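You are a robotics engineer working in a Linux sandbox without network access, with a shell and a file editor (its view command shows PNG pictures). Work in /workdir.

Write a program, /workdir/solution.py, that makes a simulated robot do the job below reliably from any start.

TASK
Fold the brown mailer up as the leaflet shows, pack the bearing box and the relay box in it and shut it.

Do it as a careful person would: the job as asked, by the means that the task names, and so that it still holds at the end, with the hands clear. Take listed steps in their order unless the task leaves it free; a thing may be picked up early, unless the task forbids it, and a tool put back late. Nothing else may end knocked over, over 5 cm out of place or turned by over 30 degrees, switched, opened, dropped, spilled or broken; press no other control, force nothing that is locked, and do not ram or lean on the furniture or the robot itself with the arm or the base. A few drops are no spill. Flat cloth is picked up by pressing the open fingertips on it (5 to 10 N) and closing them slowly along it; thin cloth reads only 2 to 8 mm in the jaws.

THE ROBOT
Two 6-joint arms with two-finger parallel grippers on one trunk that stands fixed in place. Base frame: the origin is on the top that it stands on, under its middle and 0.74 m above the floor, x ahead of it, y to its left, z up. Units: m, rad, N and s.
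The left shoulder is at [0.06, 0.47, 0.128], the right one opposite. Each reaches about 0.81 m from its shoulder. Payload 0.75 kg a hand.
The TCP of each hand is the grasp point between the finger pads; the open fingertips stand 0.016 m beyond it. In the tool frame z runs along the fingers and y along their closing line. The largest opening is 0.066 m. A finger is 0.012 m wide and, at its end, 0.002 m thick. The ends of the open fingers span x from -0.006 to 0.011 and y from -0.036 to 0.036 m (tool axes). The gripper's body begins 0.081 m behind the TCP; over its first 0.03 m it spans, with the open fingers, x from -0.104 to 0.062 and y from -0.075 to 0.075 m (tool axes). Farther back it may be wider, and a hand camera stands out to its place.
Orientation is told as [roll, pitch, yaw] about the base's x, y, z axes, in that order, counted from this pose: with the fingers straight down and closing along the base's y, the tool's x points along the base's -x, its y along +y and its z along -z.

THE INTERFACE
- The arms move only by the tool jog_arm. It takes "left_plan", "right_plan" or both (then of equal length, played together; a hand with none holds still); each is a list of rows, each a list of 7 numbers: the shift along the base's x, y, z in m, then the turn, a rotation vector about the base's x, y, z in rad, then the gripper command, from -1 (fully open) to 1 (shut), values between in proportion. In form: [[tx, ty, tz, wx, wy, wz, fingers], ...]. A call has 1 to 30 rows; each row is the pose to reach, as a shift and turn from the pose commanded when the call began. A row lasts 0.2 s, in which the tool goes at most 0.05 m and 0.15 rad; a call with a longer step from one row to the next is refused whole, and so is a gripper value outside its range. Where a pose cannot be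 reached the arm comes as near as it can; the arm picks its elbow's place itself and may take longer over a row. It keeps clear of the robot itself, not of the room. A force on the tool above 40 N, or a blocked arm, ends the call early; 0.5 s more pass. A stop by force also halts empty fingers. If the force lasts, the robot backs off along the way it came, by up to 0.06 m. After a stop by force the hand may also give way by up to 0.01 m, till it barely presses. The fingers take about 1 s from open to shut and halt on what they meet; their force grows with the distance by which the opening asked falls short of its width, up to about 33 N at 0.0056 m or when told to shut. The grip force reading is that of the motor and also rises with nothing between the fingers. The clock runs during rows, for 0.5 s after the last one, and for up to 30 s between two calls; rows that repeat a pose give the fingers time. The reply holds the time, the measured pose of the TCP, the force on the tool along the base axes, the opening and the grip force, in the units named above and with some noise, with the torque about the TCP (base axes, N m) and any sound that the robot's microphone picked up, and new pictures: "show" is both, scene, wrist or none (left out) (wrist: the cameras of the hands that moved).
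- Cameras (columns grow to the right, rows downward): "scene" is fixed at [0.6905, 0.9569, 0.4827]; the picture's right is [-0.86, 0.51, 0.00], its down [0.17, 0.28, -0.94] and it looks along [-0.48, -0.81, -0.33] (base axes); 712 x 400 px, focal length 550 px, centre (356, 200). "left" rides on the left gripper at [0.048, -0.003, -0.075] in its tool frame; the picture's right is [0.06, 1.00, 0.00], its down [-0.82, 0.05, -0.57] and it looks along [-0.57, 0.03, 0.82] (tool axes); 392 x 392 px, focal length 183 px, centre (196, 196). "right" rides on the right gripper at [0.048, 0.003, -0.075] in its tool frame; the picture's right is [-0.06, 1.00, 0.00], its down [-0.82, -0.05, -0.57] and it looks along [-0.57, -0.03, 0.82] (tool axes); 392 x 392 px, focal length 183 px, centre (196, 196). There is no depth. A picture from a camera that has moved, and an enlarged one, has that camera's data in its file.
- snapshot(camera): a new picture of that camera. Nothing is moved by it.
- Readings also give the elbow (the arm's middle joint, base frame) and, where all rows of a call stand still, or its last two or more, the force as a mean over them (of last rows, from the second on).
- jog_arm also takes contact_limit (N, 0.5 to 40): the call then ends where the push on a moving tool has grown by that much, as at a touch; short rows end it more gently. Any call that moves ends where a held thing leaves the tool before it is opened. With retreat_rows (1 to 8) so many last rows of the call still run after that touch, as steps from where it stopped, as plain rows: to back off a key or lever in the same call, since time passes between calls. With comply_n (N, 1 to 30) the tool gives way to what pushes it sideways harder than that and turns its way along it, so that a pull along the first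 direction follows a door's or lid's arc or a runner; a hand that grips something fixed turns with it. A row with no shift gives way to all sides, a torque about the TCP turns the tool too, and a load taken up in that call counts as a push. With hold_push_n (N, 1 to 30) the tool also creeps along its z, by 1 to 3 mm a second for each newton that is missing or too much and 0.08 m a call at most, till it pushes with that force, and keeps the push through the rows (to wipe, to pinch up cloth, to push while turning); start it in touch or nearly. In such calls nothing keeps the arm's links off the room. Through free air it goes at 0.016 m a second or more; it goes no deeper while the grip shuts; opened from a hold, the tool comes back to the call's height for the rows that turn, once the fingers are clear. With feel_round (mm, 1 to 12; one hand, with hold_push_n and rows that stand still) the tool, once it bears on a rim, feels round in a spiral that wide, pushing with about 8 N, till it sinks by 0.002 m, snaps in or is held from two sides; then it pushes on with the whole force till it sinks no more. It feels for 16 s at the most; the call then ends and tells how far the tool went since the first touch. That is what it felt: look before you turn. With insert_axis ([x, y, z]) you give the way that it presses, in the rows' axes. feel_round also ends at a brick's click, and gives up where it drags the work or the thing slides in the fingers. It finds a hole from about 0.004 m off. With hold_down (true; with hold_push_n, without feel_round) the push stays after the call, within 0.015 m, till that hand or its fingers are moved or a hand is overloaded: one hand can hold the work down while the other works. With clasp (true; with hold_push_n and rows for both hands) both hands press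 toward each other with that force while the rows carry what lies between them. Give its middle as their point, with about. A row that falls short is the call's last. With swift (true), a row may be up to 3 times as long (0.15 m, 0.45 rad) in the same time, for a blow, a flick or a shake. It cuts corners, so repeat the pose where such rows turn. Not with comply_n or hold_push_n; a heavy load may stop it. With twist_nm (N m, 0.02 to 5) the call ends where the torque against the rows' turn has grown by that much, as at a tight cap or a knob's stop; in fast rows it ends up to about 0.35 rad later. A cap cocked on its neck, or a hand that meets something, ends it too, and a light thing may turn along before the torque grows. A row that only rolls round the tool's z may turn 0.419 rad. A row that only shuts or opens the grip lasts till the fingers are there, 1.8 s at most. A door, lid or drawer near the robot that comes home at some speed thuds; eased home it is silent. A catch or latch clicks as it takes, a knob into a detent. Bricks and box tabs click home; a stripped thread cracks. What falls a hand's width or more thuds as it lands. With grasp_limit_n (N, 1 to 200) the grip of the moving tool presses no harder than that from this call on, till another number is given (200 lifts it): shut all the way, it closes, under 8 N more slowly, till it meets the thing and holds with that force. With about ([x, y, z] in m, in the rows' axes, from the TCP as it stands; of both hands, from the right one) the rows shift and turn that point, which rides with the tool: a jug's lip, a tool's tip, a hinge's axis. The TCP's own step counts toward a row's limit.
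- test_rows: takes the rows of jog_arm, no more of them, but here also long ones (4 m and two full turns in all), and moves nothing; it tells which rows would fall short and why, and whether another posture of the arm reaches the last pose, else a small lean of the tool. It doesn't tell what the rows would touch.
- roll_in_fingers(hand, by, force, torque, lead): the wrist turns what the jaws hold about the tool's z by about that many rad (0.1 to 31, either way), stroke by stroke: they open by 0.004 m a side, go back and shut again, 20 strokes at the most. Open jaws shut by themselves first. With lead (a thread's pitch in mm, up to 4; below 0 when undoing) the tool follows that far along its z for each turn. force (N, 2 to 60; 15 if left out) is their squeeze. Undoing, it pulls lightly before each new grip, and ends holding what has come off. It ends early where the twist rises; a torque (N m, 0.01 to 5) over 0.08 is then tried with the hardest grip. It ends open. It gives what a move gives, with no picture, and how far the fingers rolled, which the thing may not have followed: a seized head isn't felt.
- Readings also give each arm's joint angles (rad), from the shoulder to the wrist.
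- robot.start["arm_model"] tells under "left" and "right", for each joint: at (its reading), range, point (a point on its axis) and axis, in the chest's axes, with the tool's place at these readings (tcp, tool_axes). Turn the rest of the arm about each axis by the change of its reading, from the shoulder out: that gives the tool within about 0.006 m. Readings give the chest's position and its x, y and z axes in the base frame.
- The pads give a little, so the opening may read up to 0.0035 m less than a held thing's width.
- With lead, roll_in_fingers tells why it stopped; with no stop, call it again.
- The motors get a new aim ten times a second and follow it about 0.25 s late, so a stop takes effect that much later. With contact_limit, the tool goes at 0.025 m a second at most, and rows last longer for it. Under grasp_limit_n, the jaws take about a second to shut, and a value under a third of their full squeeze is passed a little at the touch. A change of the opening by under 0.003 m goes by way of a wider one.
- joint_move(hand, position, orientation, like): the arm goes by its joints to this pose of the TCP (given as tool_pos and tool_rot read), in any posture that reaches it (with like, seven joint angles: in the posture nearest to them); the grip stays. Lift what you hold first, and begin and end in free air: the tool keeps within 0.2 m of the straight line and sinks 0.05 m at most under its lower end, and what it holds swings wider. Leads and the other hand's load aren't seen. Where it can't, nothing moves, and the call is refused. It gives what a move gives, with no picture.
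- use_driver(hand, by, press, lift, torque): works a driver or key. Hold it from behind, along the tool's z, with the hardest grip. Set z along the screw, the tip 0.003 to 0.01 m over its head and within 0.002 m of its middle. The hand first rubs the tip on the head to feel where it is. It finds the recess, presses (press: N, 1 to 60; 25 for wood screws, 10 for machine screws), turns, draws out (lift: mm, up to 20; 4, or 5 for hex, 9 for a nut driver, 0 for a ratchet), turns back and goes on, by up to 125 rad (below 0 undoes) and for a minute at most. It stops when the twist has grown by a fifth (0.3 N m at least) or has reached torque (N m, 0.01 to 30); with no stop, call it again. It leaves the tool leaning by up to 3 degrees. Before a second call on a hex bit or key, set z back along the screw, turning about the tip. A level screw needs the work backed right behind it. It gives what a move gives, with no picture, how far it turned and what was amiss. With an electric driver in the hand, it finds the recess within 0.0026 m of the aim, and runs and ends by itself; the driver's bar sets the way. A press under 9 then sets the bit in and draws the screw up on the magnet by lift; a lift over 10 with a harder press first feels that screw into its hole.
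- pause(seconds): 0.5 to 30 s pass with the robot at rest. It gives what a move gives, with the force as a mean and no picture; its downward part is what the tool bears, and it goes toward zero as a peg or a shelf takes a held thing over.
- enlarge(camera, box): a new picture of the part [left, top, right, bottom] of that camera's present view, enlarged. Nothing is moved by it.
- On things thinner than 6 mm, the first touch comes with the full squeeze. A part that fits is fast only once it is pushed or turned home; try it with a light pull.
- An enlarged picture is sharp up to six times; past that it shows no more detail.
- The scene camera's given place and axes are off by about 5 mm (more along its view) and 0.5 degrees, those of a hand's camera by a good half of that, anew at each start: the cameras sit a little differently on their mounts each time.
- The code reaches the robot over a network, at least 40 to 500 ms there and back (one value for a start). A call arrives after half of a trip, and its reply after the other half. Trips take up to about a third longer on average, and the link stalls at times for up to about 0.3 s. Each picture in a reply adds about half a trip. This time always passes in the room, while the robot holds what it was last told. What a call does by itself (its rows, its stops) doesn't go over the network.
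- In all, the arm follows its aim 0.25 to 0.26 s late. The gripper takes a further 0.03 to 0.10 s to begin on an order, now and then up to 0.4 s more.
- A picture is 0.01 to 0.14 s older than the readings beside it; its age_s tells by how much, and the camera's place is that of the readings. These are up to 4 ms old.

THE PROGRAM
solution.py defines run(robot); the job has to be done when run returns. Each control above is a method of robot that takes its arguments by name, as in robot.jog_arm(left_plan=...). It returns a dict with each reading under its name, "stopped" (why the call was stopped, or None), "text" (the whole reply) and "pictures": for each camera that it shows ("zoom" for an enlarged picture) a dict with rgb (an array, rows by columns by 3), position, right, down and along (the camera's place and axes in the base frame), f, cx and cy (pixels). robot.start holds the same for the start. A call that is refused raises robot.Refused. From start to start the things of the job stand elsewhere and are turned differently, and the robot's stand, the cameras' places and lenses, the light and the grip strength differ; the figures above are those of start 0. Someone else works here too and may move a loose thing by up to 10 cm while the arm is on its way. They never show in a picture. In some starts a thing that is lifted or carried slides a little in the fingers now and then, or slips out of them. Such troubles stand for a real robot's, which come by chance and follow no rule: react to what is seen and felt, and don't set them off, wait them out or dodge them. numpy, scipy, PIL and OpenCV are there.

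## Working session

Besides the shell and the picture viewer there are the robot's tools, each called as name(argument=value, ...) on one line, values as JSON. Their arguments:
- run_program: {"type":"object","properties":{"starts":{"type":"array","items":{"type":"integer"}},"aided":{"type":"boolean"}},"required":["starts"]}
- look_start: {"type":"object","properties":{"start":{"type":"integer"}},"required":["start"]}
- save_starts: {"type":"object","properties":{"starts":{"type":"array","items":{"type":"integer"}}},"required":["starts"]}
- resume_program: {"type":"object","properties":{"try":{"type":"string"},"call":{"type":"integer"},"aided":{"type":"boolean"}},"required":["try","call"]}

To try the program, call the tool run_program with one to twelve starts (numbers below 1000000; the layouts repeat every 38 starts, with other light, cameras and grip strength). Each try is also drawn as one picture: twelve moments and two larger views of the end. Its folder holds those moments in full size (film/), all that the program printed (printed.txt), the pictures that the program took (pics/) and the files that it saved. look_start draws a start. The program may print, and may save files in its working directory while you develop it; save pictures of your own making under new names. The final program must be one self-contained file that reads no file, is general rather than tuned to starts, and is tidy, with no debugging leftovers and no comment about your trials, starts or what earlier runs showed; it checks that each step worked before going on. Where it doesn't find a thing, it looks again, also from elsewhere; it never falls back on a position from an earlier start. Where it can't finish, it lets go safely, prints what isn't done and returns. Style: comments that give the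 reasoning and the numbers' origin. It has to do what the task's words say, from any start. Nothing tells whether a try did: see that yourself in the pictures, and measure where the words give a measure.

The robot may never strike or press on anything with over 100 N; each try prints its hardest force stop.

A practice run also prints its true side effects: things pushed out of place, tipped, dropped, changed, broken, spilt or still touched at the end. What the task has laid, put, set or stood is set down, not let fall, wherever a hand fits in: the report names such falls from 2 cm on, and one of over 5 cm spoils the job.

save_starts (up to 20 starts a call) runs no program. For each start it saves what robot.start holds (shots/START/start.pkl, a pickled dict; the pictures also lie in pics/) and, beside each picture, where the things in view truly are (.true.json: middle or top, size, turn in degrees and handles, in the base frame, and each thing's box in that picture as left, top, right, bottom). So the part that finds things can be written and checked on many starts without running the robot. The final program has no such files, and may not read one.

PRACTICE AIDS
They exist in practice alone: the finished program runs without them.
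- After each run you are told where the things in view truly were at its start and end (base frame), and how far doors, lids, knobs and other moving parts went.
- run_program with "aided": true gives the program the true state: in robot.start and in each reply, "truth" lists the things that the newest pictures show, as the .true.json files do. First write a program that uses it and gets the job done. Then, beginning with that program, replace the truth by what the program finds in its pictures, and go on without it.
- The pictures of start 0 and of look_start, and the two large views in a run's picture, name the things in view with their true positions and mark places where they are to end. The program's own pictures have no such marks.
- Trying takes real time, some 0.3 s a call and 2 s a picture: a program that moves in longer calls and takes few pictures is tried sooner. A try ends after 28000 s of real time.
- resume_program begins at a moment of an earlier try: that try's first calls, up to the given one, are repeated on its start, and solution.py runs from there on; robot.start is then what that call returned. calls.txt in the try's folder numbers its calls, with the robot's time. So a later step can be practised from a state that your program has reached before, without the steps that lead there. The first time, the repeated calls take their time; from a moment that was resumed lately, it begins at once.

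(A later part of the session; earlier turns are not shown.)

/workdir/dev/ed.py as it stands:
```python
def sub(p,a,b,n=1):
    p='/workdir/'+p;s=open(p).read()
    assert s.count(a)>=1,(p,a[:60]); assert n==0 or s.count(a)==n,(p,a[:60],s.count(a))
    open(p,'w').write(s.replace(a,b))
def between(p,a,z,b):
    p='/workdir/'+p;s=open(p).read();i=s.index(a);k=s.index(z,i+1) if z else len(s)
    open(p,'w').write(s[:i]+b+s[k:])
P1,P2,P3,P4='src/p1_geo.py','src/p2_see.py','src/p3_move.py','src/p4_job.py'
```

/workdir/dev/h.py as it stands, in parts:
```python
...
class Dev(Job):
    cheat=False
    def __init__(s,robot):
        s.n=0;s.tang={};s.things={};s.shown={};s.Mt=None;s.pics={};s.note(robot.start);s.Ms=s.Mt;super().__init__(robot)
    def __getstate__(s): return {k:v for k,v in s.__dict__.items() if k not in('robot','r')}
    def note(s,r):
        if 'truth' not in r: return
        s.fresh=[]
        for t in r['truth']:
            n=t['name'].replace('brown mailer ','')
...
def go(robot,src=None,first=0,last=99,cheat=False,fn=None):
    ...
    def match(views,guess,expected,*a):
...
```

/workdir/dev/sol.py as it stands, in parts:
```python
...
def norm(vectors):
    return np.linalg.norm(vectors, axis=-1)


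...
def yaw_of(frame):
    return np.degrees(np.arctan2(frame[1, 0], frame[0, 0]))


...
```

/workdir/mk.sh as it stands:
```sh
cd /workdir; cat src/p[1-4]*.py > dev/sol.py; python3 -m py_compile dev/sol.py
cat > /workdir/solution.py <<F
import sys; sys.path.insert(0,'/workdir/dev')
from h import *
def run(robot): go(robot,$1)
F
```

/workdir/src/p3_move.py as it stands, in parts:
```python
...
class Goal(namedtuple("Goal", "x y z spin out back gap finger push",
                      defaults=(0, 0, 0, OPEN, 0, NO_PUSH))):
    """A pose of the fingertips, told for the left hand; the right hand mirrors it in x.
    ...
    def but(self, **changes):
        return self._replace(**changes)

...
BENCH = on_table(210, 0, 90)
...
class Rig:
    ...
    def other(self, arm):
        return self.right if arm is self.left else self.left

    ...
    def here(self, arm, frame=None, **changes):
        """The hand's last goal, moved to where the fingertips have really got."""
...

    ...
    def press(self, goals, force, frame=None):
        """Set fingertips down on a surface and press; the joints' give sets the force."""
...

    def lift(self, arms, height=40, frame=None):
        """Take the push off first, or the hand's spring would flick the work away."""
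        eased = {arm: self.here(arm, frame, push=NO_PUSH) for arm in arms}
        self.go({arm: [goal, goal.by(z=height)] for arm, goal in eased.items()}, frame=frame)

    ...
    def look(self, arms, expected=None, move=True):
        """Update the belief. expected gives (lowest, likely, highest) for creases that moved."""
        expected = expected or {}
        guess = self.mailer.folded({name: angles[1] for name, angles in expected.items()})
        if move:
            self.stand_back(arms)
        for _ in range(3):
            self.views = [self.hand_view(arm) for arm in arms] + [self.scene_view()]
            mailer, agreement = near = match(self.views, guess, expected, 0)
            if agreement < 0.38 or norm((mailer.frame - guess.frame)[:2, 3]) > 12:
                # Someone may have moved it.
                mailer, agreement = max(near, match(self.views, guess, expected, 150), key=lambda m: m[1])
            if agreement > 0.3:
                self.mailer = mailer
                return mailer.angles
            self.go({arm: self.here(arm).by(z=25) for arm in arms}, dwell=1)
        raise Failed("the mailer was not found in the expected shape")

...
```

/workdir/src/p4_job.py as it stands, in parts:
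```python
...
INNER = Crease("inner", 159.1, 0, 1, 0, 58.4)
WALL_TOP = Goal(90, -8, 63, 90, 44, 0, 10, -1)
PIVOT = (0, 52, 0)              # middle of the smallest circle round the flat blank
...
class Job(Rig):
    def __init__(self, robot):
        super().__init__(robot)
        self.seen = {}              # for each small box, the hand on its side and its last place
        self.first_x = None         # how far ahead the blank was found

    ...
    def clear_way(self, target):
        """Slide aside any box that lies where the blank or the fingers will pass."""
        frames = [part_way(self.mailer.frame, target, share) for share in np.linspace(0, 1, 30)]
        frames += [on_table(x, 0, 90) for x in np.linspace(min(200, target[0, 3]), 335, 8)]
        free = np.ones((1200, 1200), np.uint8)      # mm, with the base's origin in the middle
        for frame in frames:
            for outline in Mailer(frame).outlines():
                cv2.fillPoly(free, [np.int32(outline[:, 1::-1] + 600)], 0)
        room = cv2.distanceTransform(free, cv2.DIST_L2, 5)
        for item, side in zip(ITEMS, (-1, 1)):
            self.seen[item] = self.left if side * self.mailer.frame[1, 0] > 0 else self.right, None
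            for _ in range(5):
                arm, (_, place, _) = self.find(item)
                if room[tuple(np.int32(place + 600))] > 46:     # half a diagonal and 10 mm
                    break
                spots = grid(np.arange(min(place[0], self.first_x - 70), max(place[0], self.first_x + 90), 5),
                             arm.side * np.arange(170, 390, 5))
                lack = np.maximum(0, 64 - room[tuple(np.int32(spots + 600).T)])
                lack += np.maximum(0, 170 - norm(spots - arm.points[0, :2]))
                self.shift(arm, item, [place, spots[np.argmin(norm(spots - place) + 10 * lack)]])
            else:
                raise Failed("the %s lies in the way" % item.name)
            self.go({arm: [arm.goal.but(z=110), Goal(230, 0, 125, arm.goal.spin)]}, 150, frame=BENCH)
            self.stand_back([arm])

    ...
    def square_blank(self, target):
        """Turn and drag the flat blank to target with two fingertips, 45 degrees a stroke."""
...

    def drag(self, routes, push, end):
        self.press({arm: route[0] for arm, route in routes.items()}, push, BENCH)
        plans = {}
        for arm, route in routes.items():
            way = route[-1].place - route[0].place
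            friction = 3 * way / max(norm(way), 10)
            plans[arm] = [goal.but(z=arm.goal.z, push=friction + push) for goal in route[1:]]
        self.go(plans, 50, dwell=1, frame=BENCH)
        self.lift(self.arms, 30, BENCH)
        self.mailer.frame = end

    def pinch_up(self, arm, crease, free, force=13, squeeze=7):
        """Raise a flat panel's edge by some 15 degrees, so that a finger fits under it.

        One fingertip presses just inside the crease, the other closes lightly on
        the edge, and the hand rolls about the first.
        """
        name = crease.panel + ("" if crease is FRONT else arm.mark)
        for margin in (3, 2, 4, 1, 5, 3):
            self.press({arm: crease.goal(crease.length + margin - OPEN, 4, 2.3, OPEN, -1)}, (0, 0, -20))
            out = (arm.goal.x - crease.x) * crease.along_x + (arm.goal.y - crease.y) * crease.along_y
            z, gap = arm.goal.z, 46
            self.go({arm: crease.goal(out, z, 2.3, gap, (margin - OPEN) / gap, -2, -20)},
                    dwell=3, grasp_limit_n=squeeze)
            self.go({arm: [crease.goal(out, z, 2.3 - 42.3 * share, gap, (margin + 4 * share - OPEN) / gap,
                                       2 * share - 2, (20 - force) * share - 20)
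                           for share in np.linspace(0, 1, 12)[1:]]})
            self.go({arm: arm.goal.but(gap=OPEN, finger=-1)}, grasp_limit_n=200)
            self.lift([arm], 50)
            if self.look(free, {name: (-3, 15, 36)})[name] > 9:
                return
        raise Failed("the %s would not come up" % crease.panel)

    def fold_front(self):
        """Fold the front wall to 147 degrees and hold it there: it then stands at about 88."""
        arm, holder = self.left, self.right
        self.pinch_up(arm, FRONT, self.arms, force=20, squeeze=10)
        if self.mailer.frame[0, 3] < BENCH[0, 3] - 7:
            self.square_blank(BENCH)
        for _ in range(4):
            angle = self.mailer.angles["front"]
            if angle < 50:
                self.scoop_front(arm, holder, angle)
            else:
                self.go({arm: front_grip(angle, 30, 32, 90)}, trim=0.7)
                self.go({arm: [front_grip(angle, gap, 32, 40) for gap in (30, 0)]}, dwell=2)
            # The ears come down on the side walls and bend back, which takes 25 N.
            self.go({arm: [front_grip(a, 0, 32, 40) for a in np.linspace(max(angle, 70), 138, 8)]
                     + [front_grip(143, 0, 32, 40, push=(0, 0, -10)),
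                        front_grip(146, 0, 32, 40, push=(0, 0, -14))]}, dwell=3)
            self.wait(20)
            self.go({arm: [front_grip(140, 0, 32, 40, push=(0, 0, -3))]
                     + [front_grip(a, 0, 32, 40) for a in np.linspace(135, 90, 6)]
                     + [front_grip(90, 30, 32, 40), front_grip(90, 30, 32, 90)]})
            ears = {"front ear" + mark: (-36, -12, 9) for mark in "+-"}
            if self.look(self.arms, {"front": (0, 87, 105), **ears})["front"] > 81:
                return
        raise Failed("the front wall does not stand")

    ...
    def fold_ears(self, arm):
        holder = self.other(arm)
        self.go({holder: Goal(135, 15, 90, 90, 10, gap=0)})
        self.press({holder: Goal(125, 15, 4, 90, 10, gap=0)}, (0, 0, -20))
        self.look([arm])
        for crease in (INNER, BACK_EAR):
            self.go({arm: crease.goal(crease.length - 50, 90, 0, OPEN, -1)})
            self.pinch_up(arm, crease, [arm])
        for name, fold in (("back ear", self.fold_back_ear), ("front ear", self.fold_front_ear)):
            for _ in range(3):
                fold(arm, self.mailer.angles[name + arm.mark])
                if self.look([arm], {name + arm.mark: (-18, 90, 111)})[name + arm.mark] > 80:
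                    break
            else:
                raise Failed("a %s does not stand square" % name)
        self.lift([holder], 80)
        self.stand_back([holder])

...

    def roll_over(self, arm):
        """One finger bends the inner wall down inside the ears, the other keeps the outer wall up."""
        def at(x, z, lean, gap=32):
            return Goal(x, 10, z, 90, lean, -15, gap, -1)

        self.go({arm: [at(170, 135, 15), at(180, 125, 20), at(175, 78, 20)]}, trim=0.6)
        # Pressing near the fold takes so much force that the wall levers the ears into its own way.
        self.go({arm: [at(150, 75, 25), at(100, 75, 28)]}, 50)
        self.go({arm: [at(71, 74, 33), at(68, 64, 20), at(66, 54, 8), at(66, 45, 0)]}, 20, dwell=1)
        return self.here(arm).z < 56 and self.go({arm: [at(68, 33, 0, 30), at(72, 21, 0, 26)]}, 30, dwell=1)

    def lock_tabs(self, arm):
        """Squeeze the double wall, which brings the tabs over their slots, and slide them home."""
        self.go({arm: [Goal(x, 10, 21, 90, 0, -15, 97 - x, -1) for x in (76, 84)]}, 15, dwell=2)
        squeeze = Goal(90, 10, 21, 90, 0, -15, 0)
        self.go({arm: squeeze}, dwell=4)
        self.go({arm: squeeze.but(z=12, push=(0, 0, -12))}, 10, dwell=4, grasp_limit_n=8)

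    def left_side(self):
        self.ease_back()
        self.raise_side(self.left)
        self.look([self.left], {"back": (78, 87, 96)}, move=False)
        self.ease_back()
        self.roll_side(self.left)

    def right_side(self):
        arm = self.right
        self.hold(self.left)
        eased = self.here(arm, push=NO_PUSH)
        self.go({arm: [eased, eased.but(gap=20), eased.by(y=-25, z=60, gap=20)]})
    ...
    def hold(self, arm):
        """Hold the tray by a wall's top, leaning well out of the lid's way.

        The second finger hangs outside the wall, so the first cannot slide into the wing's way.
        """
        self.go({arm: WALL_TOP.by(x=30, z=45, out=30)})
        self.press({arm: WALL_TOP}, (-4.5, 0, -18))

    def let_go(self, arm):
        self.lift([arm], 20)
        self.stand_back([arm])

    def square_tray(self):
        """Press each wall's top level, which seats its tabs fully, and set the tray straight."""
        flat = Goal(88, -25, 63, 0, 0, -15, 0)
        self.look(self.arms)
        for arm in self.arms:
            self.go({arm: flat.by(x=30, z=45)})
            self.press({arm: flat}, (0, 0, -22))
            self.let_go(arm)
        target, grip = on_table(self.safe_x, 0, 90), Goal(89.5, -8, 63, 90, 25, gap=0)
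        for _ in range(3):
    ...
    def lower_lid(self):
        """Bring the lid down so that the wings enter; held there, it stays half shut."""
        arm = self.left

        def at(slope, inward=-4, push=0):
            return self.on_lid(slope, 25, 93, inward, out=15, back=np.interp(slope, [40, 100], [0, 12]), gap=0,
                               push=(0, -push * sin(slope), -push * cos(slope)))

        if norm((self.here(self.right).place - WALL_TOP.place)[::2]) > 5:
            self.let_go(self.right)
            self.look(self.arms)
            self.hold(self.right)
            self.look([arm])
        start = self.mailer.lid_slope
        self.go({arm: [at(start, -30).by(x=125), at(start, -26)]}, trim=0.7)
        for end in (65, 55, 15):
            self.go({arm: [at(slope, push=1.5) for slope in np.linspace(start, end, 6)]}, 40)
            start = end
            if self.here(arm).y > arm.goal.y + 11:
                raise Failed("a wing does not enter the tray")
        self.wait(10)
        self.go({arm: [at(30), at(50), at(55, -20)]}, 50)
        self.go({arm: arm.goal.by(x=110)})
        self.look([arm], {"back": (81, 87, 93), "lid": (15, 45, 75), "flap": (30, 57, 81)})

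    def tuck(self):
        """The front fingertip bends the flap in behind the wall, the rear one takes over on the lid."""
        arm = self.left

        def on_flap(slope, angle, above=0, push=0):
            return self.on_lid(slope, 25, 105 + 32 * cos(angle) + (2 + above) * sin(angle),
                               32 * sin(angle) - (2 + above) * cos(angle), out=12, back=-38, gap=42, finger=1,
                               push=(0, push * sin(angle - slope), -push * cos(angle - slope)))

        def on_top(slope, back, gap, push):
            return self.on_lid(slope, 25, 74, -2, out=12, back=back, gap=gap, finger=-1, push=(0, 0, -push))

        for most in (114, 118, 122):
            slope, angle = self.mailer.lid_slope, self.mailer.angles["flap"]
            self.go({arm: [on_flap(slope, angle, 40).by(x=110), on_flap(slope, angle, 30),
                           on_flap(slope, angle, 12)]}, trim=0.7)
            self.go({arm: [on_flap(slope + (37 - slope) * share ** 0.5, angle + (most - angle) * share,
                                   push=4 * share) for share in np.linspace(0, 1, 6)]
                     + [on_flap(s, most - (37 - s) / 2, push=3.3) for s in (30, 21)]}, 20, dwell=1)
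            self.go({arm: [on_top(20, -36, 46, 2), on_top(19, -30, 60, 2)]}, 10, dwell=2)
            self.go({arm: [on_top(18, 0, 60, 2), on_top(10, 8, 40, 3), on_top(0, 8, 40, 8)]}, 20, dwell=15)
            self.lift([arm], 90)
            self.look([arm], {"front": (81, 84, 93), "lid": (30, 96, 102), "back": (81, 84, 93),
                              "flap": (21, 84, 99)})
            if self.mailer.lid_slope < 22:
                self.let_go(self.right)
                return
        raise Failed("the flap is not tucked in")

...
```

```bash
cd /workdir && python3 - <<'E'
import sys; sys.path.insert(0,'dev')
from ed import *
between(P4,'    def roll_over(self, arm):','    def left_side(self):','''    def roll_over(self, arm):
        """One finger bends the inner wall down inside the ears, the other keeps the outer wall up."""
        def at(x, z, lean, gap=32):
            return Goal(x, 10, z, 90, lean, -15, gap, -1)

        if self.mailer.angles["top" + arm.mark] < 30:
            self.go({arm: [at(170, 135, 15), at(180, 125, 20), at(175, 78, 20)]}, trim=0.6)
            self.go({arm: [at(150, 75, 25), at(100, 75, 28)]}, 50)
        else:
            # Once rolled and sprung back, the wall lies low: the outer finger has to pick it up.
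            self.go({arm: [at(150, 130, 15), at(135, 105, 28, 52), at(125, 72, 36, 52)]}, trim=0.6)
            self.go({arm: [at(x, z, 38, 52) for x, z in ((85, 70), (68, 77), (58, 79))]}, 30)
        # Pressing near the fold takes so much force that the wall levers the ears into its own way.
        self.go({arm: [at(71, 74, 33), at(68, 64, 20), at(66, 54, 8), at(66, 45, 0)]}, 20, dwell=1)
        return self.here(arm).z < 56 and self.go({arm: [at(68, 33, 0, 30), at(71, 14, -4, 30)]}, 30, dwell=1)

    def lock_tabs(self, arm):
        """Squeeze the double wall, which brings the tabs over their slots, and slide them home."""
        squeeze = Goal(90, 10, 17, 90, 0, -15, 0)
        for lean in (-4, -7, -7):
            # The tabs ride over the floor, so the inner wall and its finger have to rise by 3 mm.
            self.go({arm: [Goal(71, 10, 13, 90, lean, -15, 26 - lean, -1), Goal(84, 10, 18, 90, 0, -15, 13, -1)]},
                    15, dwell=2)
            self.go({arm: squeeze}, dwell=4)
            if arm.width < 12:      # three layers of card
                self.go({arm: squeeze.but(z=9, push=(0, 0, -12))}, 10, dwell=4, grasp_limit_n=8)
                return

''')
sub(P4,'Goal(90, -8, 63, 90, 44, 0, 10, -1)','Goal(89, -8, 63, 90, 44, 0, 10, -1)')
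sub(P4,'if norm((self.here(self.right).place - WALL_TOP.place)[::2]) > 5:','if not 85 < self.here(self.right).x < 96:     # no longer on the wall\'s top')
sub(P4,'''finger=-1)}, grasp_limit_n=200)
            self.lift([arm], 50)''','''finger=-1)})
            self.lift([arm], 50, grasp_limit_n=200)''')
sub(P3,'def lift(self, arms, height=40, frame=None):','def lift(self, arms, height=40, frame=None, **options):')
sub(P3,'for arm, goal in eased.items()}, frame=frame)','for arm, goal in eased.items()}, frame=frame, **options)')
E
cat > dev/fn1.py <<'E'
from h import *
def fn(j):
    real=j.lock_tabs;done=set()
    def lock(arm):
        if arm.name in done: real(arm)
        done.add(arm.name)
    j.lock_tabs=lock
    j.left_side();j.right_side()
E
grep -o 'ok5@[0-9]*' runs/072_start51/out.txt; sh mk.sh "src='072_start51',first=6,fn=__import__('fn1').fn" && python3 dev/dry.py 120 | tail -5 | cut -c1-100
```

```text
ok5@203
t 771 {'-find:939/sight:928': (11, 0, -110), '+find:939/sight:928': (11, 0, -110), '+find:943/sight:
```

resume_program(try="072_start51", call=203, aided=true)

```text
start 51: the program ran to its end; ended at 649 s after 79 calls; force stops 0; side effects: none; picture: runs/073_start51/film.png
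truly, at the start (base frame, m): brown mailer middle [0.205, -0.042, 0.002], turned 61.0 degrees; bearing box middle [0.098, -0.265, 0.008], turned -46.0 degrees; brown mailer inside top [0.202, -0.04, 0.003], turned 61.0 degrees; relay box middle [0.002, 0.208, 0.009], turned 123.0 degrees; brown mailer right wall top middle [0.281, 0.094, 0.002], turned to 0.0 degrees (shut 90.0, open 0.0); brown mailer right inner wall middle [0.297, 0.122, 0.002], turned to 0.0 degrees (shut 90.0, open 0.0); brown mailer right front ear middle [0.332, 0.017, 0.002], turned to -0.0 degrees (shut 90.0, open 0.0); brown mailer right outer wall middle [0.265, 0.065, 0.002], turned to -0.0 degrees (shut 90.0, open 0.0); brown mailer right back ear middle [0.189, 0.097, 0.002], turned to 0.0 degrees (shut 90.0, open 0.0); brown mailer front wall middle [0.278, -0.083, 0.002], turned to 0.0 degrees (shut 90.0, open 0.0); brown mailer left front ear middle [0.222, -0.182, 0.002], turned to -0.0 degrees (shut 90.0, open 0.0); brown mailer back wall middle [0.132, -0.002, 0.002], turned to -0.0 degrees (shut 90.0, open 0.0); brown mailer left outer wall middle [0.146, -0.15, 0.002], turned to -0.0 degrees (shut 90.0, open 0.0); brown mailer right lid wing middle [0.111, 0.129, 0.002], turned to 0.0 degrees (shut 90.0, open 0.0); brown mailer left wall top middle [0.13, -0.178, 0.002], turned to 0.0 degrees (shut 90.0, open 0.0); brown mailer left inner wall middle [0.114, -0.207, 0.002], turned to 0.0 degrees (shut 90.0, open 0.0)
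truly, at the end (base frame, m): brown mailer middle [0.219, -0.012, 0.002], turned 94.0 degrees; bearing box middle [0.139, -0.317, 0.008], turned -45.0 degrees; brown mailer inside top [0.215, -0.012, 0.003], turned 94.0 degrees; relay box middle [0.002, 0.208, 0.009], turned 123.0 degrees; brown mailer left lid wing middle [0.159, -0.119, 0.113], turned to 0.4 degrees (shut 90.0, open 0.0); brown mailer right lid wing middle [0.145, 0.087, 0.113], turned to 0.6 degrees (shut 90.0, open 0.0); brown mailer left wall top middle [0.225, -0.102, 0.061], turned to 80.0 degrees (shut 90.0, open 0.0); brown mailer right wall top middle [0.213, 0.078, 0.061], turned to 81.8 degrees (shut 90.0, open 0.0); brown mailer left outer wall middle [0.225, -0.105, 0.031], turned to 89.6 degrees (shut 90.0, open 0.0); brown mailer left back ear middle [0.191, -0.104, 0.032], turned to 89.4 degrees (shut 90.0, open 0.0); brown mailer left inner wall middle [0.225, -0.098, 0.033], turned to 99.2 degrees (shut 90.0, open 0.0); brown mailer left front ear middle [0.256, -0.1, 0.03], turned to 89.5 degrees (shut 90.0, open 0.0); brown mailer right outer wall middle [0.213, 0.082, 0.031], turned to 89.6 degrees (shut 90.0, open 0.0); brown mailer right inner wall middle [0.213, 0.075, 0.033], turned to 97.5 degrees (shut 90.0, open 0.0); brown mailer right front ear middle [0.244, 0.08, 0.03], turned to 89.5 degrees (shut 90.0, open 0.0); brown mailer right back ear middle [0.179, 0.076, 0.032], turned to 89.8 degrees (shut 90.0, open 0.0)
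truly, parts that move: brown mailer right wall top turns from 90 (shut) to 0 (open) degrees: 0 at the start, 0 to 97.8 on the way, 81.8 at the end; brown mailer right inner wall turns from 90 (shut) to 0 (open) degrees: 0 at the start, -0.1 to 110 on the way, 97.5 at the end; brown mailer right front ear turns from 90 (shut) to 0 (open) degrees: -0 at the start, -35.1 to 157.2 on the way, 89.5 at the end; brown mailer right outer wall turns from 90 (shut) to 0 (open) degrees: -0 at the start, -0.2 to 90.5 on the way, 89.6 at the end; brown mailer right back ear turns from 90 (shut) to 0 (open) degrees: 0 at the start, 0 to 172 on the way, 89.8 at the end; brown mailer front wall turns from 90 (shut) to 0 (open) degrees: 0 at the start, 0 to 150.1 on the way, 88.4 at the end; brown mailer left front ear turns from 90 (shut) to 0 (open) degrees: -0 at the start, -35.1 to 158.2 on the way, 89.5 at the end; brown mailer back wall turns from 90 (shut) to 0 (open) degrees: -0 at the start, -0.1 to 92.6 on the way, 83 at the end
```

```bash
cd /workdir && cat runs/073*/out.txt; sed -n '/roll_over/,$p' runs/073*/log.txt | grep -E 'roll_over|^look|lock_tabs' | cut -c1-190 | sed 's/[a-z]*_side:13[0-9]*\///'
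```

```text
222 roll_over:1328 +[176  11  79] e[1 1 1] F[-1 -2  6] w32 | outer+=49
223 roll_over:1329 +[99 10 75] e[-1  0  0] F[9 5 2] w32 | inner+=20 outer+=86
224 roll_over:1335 +[64  8 49] e[-2 -2  4] F[10  4  2] w32 | top+=95 inner+=35 outer+=89 bear+=92 bear-=92 dM(-5 -4 -3) t0
225 roll_over:1336 +[66 11 19] e[-5  1  5] F[9 4 2] w30 | top+=98 inner+=63 fear+=89 bear+=90
look 230 q0.57 0s M(224 2 90) outer+=52 top+=49 inner+=41 err(0.1 1.1 -0.1) top+:49/56 inner+:41/33 outer+:52/62 bear-:94/90
231 roll_over:1332 +[124  11  72] e[-1  1  0] F[-2 -1  7] w52 | outer+=51
232 roll_over:1333 +[60 10 79] e[2 0 0] F[10  6  1] w52 | outer+=84
233 roll_over:1335 +[65 10 48] e[-1  0  3] F[12  6  1] w32 | top+=86 inner+=43 outer+=88
234 roll_over:1336 +[68 10 18] e[-3  0  4] F[11  6  2] w30 | top+=98 inner+=61
235 lock_tabs:1343 +[81 13 18] e[-3  3  0] F[-14  -6  -2] w16 | top+=74 inner+=98
236 lock_tabs:1345 +[90 10 18] e[0 0 1] F[ 1 -1  4] w9 | top+=70 inner+=110 outer+=90 dM(-2 -1 -1) t0
237 lock_tabs:1347 +[90  9  9] e[ 0 -1  0] F[-2 -2 18] w9 | top+=81 inner+=99 !!
look 242 q0.58 0s M(225 1 89)  err(1.1 1.2 0.2) top+:89/81 inner+:90/98
look 250 q0.54 0s M(225 -0 89) back=82 err(0.0 1.1 0.2) top+:89/82 inner+:90/98
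look 258 q0.55 0s M(226 -1 90) outer-=47 inner-=24 err(-0.4 1.3 -0.3) top+:89/82 inner+:91/98 inner-:24/18
259 roll_over:1328 -[175  11  79] e[0 1 1] F[-1 -2  6] w32 | 
260 roll_over:1329 -[99  9 76] e[-1 -1  1] F[10  5  0] w32 | outer-=85 inner-=20
261 roll_over:1335 -[65  7 50] e[-1 -3  5] F[11  4  3] w32 | fear-=97 outer-=91 top-=86 inner-=37 bear-=95
262 roll_over:1336 -[69 10 18] e[-2  0  4] F[11  5  2] w30 | fear-=91 outer-=89 top-=88 inner-=73 bear-=90
look 267 q0.55 0s M(221 -12 95) outer-=51 top-=48 inner-=45 err(0.1 2.2 0.6) top+:89/82 inner+:91/98 inner-:45/39
look 267 q0.54 1s M(220 -12 95) outer-=51 top-=45 inner-=48 err(0.1 2.8 0.6) top+:89/82 inner+:91/98 top-:45/49 inner-:48/39
268 roll_over:1332 -[125  11  72] e[0 1 0] F[0 0 5] w52 | 
269 roll_over:1333 -[59  9 79] e[ 1 -1  0] F[9 7 1] w52 | outer-=79 dM(4 -5 -3) t0
270 roll_over:1335 -[65  9 49] e[-1 -1  4] F[10  6  2] w33 | outer-=85 top-=65 inner-=66 bear-=88 dM(-0 -4 -0) t0
271 roll_over:1336 -[71  9 17] e[ 0 -1  3] F[11  6  2] w30 | outer-=89 top-=86 inner-=71 dM(-9 0 -0) t0
272 lock_tabs:1343 -[83 10 17] e[-1  0 -1] F[-2 -2  2] w13 | fear-=90 top-=70 inner-=109 dM(5 5 2) t0 !!
273 lock_tabs:1343 +[102 -13  59] e[ 2  9 -9] F[-3 -1 -4] w9 -[83  9 21] e[-1 -1  3] F[-7 -5 -6] w13 | 
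274 lock_tabs:1345 -[89  9 21] e[-1 -1  4] F[4 2 0] w8 |  dM(2 2 1) t0
275 lock_tabs:1347 -[88  8 13] e[-2 -2  4] F[-2 -2 13] w9 | top-=81 inner-=100 !!
look 280 q0.48 0s M(225 -11 94)  err(0.8 1.1 -0.1) top+:89/82 inner+:92/98 top-:90/80 inner-:90/99
```

```bash
cd /workdir && python3 - <<'E'
import sys; sys.path.insert(0,'dev')
from ed import *
between(P4,'        if not 85 < self.here(self.right).x < 96:','        start = self.mailer.lid_slope\n        self.go({arm: [at(start, -30)','        self.check_hold()\n')
sub(P4,'''        self.press({arm: WALL_TOP}, (-4.5, 0, -18))

    def let_go(self, arm):
''','''        self.press({arm: WALL_TOP}, (-4.5, 0, -18))
        self.holder = arm

    def check_hold(self):
        """Set the holding finger down anew if the tray has slid from under it."""
        arm = self.holder
        if arm and not 85 < self.here(arm).x < 96:
            self.let_go(arm)
            self.look(self.arms)
            self.hold(arm)
            self.look([self.other(arm)])

    def let_go(self, arm):
        self.holder = None
''')
sub(P4,'''        for _ in range(4):
            clicks = self.clicks
''','''        for _ in range(4):
            self.check_hold()
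            clicks = self.clicks
''')
sub(P4,'''        for _ in range(5):
            if self.mailer.angles[name] < 35:''','''        for _ in range(5):
            self.check_hold()
            if self.mailer.angles[name] < 35:''')
sub(P4,'''        for _ in range(3):
            start, angle = self.mailer.lid_slope''','''        for _ in range(3):
            self.check_hold()
            start, angle = self.mailer.lid_slope''')
sub(P4,'''        for most in (114, 118, 122):
''','''        for most in (114, 118, 122):
            self.check_hold()
''')
sub(P4,'''        self.first_x = None ''','''        self.holder = None          # the hand that holds the tray by a wall's top
        self.first_x = None ''')
E
sed -i 's/^    cheat=False$/    cheat=False;holder=None/' dev/h.py
cat > dev/scan.py <<'E'
import sys,re,glob,numpy as np
for R in sorted(sum((glob.glob('runs/%s_*'%n) for n in sys.argv[1:]),[])):
    last={};touched=False;o=[];qs=[];cnt={}
    for l in open(R+'/log.txt'):
        if l.startswith('=='): step=l.split()[1]
        if re.search('slide|pick|put_in',l) and 'sight' not in l and 'find' not in l: last={}
        m=re.match(r'item (\d+) (\w+) (.*) \[([-\d.]+), ([-\d.]+), ([-\d.]+)\] ?(\d*)',l)
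        if m:
            p=np.array([float(m[4]),float(m[5])])*1e3
            if m[2] in last and np.linalg.norm(p-last[m[2]])>4: o.append('moved %s@%s %s'%(m[2],m[1],p-last[m[2]]))
            last[m[2]]=p
            if 'None' in m[3]: o.append('miss@'+m[1])
        m=re.match(r'look (\d+) q([-\d.]+).*err\(([-\d.]+) ([-\d.]+) ([-\d.]+)\)',l)
        if m:
            qs.append(float(m[2]))
            if float(m[2])<.4 or max(abs(float(m[3])),abs(float(m[4])))>2.9 or abs(float(m[5]))>1.5: o.append('look@%s s%s q%s e(%s %s %s)'%(m[1],step,*m.groups()[1:]))
            cnt[step]=cnt.get(step,0)+1
        m=re.search(r'dM\((-?\d+) (-?\d+) (-?\d+)\) t(\d+)',l)
        if m and not re.search('drag|raise_back',l) and (np.hypot(int(m[1]),int(m[2]))>13 or abs(int(m[3]))>7 or int(m[4])>7): o.append('%s %s %s'%(l.split()[0],l.split()[1].split('/')[-1],m[0]))
    print(R[5:],'looks',''.join('%x'%min(15,v) for v in cnt.values()),'|','; '.join(o))
E
python3 dev/scan.py 067 070 072
```

```text
067_start0 looks 23553532271115 | 448 press_shut:1501 dM(7 -18 1) t0
067_start3 looks 32553432271112 | 
067_start5 looks 95553532271112 | 
067_start9 looks 33553532271113 | 
070_start40 looks 32553431271112 | miss@277
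070_start44 looks 2255344 | 254 roll_side:1316 dM(-15 -2 -0) t19
070_start45 looks 225534 | 
070_start46 looks 32553432271112 | 
072_start48 looks 23553533271112 | 
072_start49 looks 32553533271312 | moved relay@36 [24. 45.]
072_start50 looks 22553433271112 | moved beari@28 [ 65. -46.]
072_start51 looks 225538 | 
072_start52 looks 74553433271112 | look@259 s5 q0.60 e(-1.0 3.4 0.5)
072_start53 looks 22553533271112 | moved relay@41 [19. 64.]
072_start54 looks 33553533271312 | look@204 s5 q0.62 e(-0.1 3.4 1.2)
072_start55 looks 22553533271112 | look@200 s5 q0.56 e(-0.4 3.0 0.9)
```

```bash
cd /workdir && python3 - <<'E'
import sys; sys.path.insert(0,'dev')
from ed import *
sub(P4,'''        if self.mailer.frame[0, 3] < BENCH[0, 3] - 7:
            self.square_blank(BENCH)
''','''        self.recentre(7)
''')
sub(P4,'''    def drag(self, routes, push, end):''','''    def recentre(self, short=25):
        """Bring the blank back if it lies more than short mm short of the bench, or far off it."""
        x, y = (self.mailer.frame - BENCH)[:2, 3]
        if not -short < x < 65 or abs(y) > 35 or abs(yaw_of(self.mailer.frame) - 90) > 12:
            self.square_blank(BENCH)

    def drag(self, routes, push, end):''')
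sub(P4,'''        holder = self.other(arm)
        self.go({holder: Goal(135''','''        holder = self.other(arm)
        self.recentre()
        self.go({holder: Goal(135''')
E
sh mk.sh 'cheat=False' && python3 dev/dry.py 120 | tail -5 | cut -c1-100; python3 dev/dry.py 240 | tail -5 | cut -c1-100
```

```text
t 859 {'-find:940/sight:929': (11, 0, -110), '+find:940/sight:929': (11, 0, -110), '+find:944/sight:
t 841 {'-find:940/sight:929': (11, 0, -110), '+find:940/sight:929': (11, 0, -110), '+find:944/sight:
```

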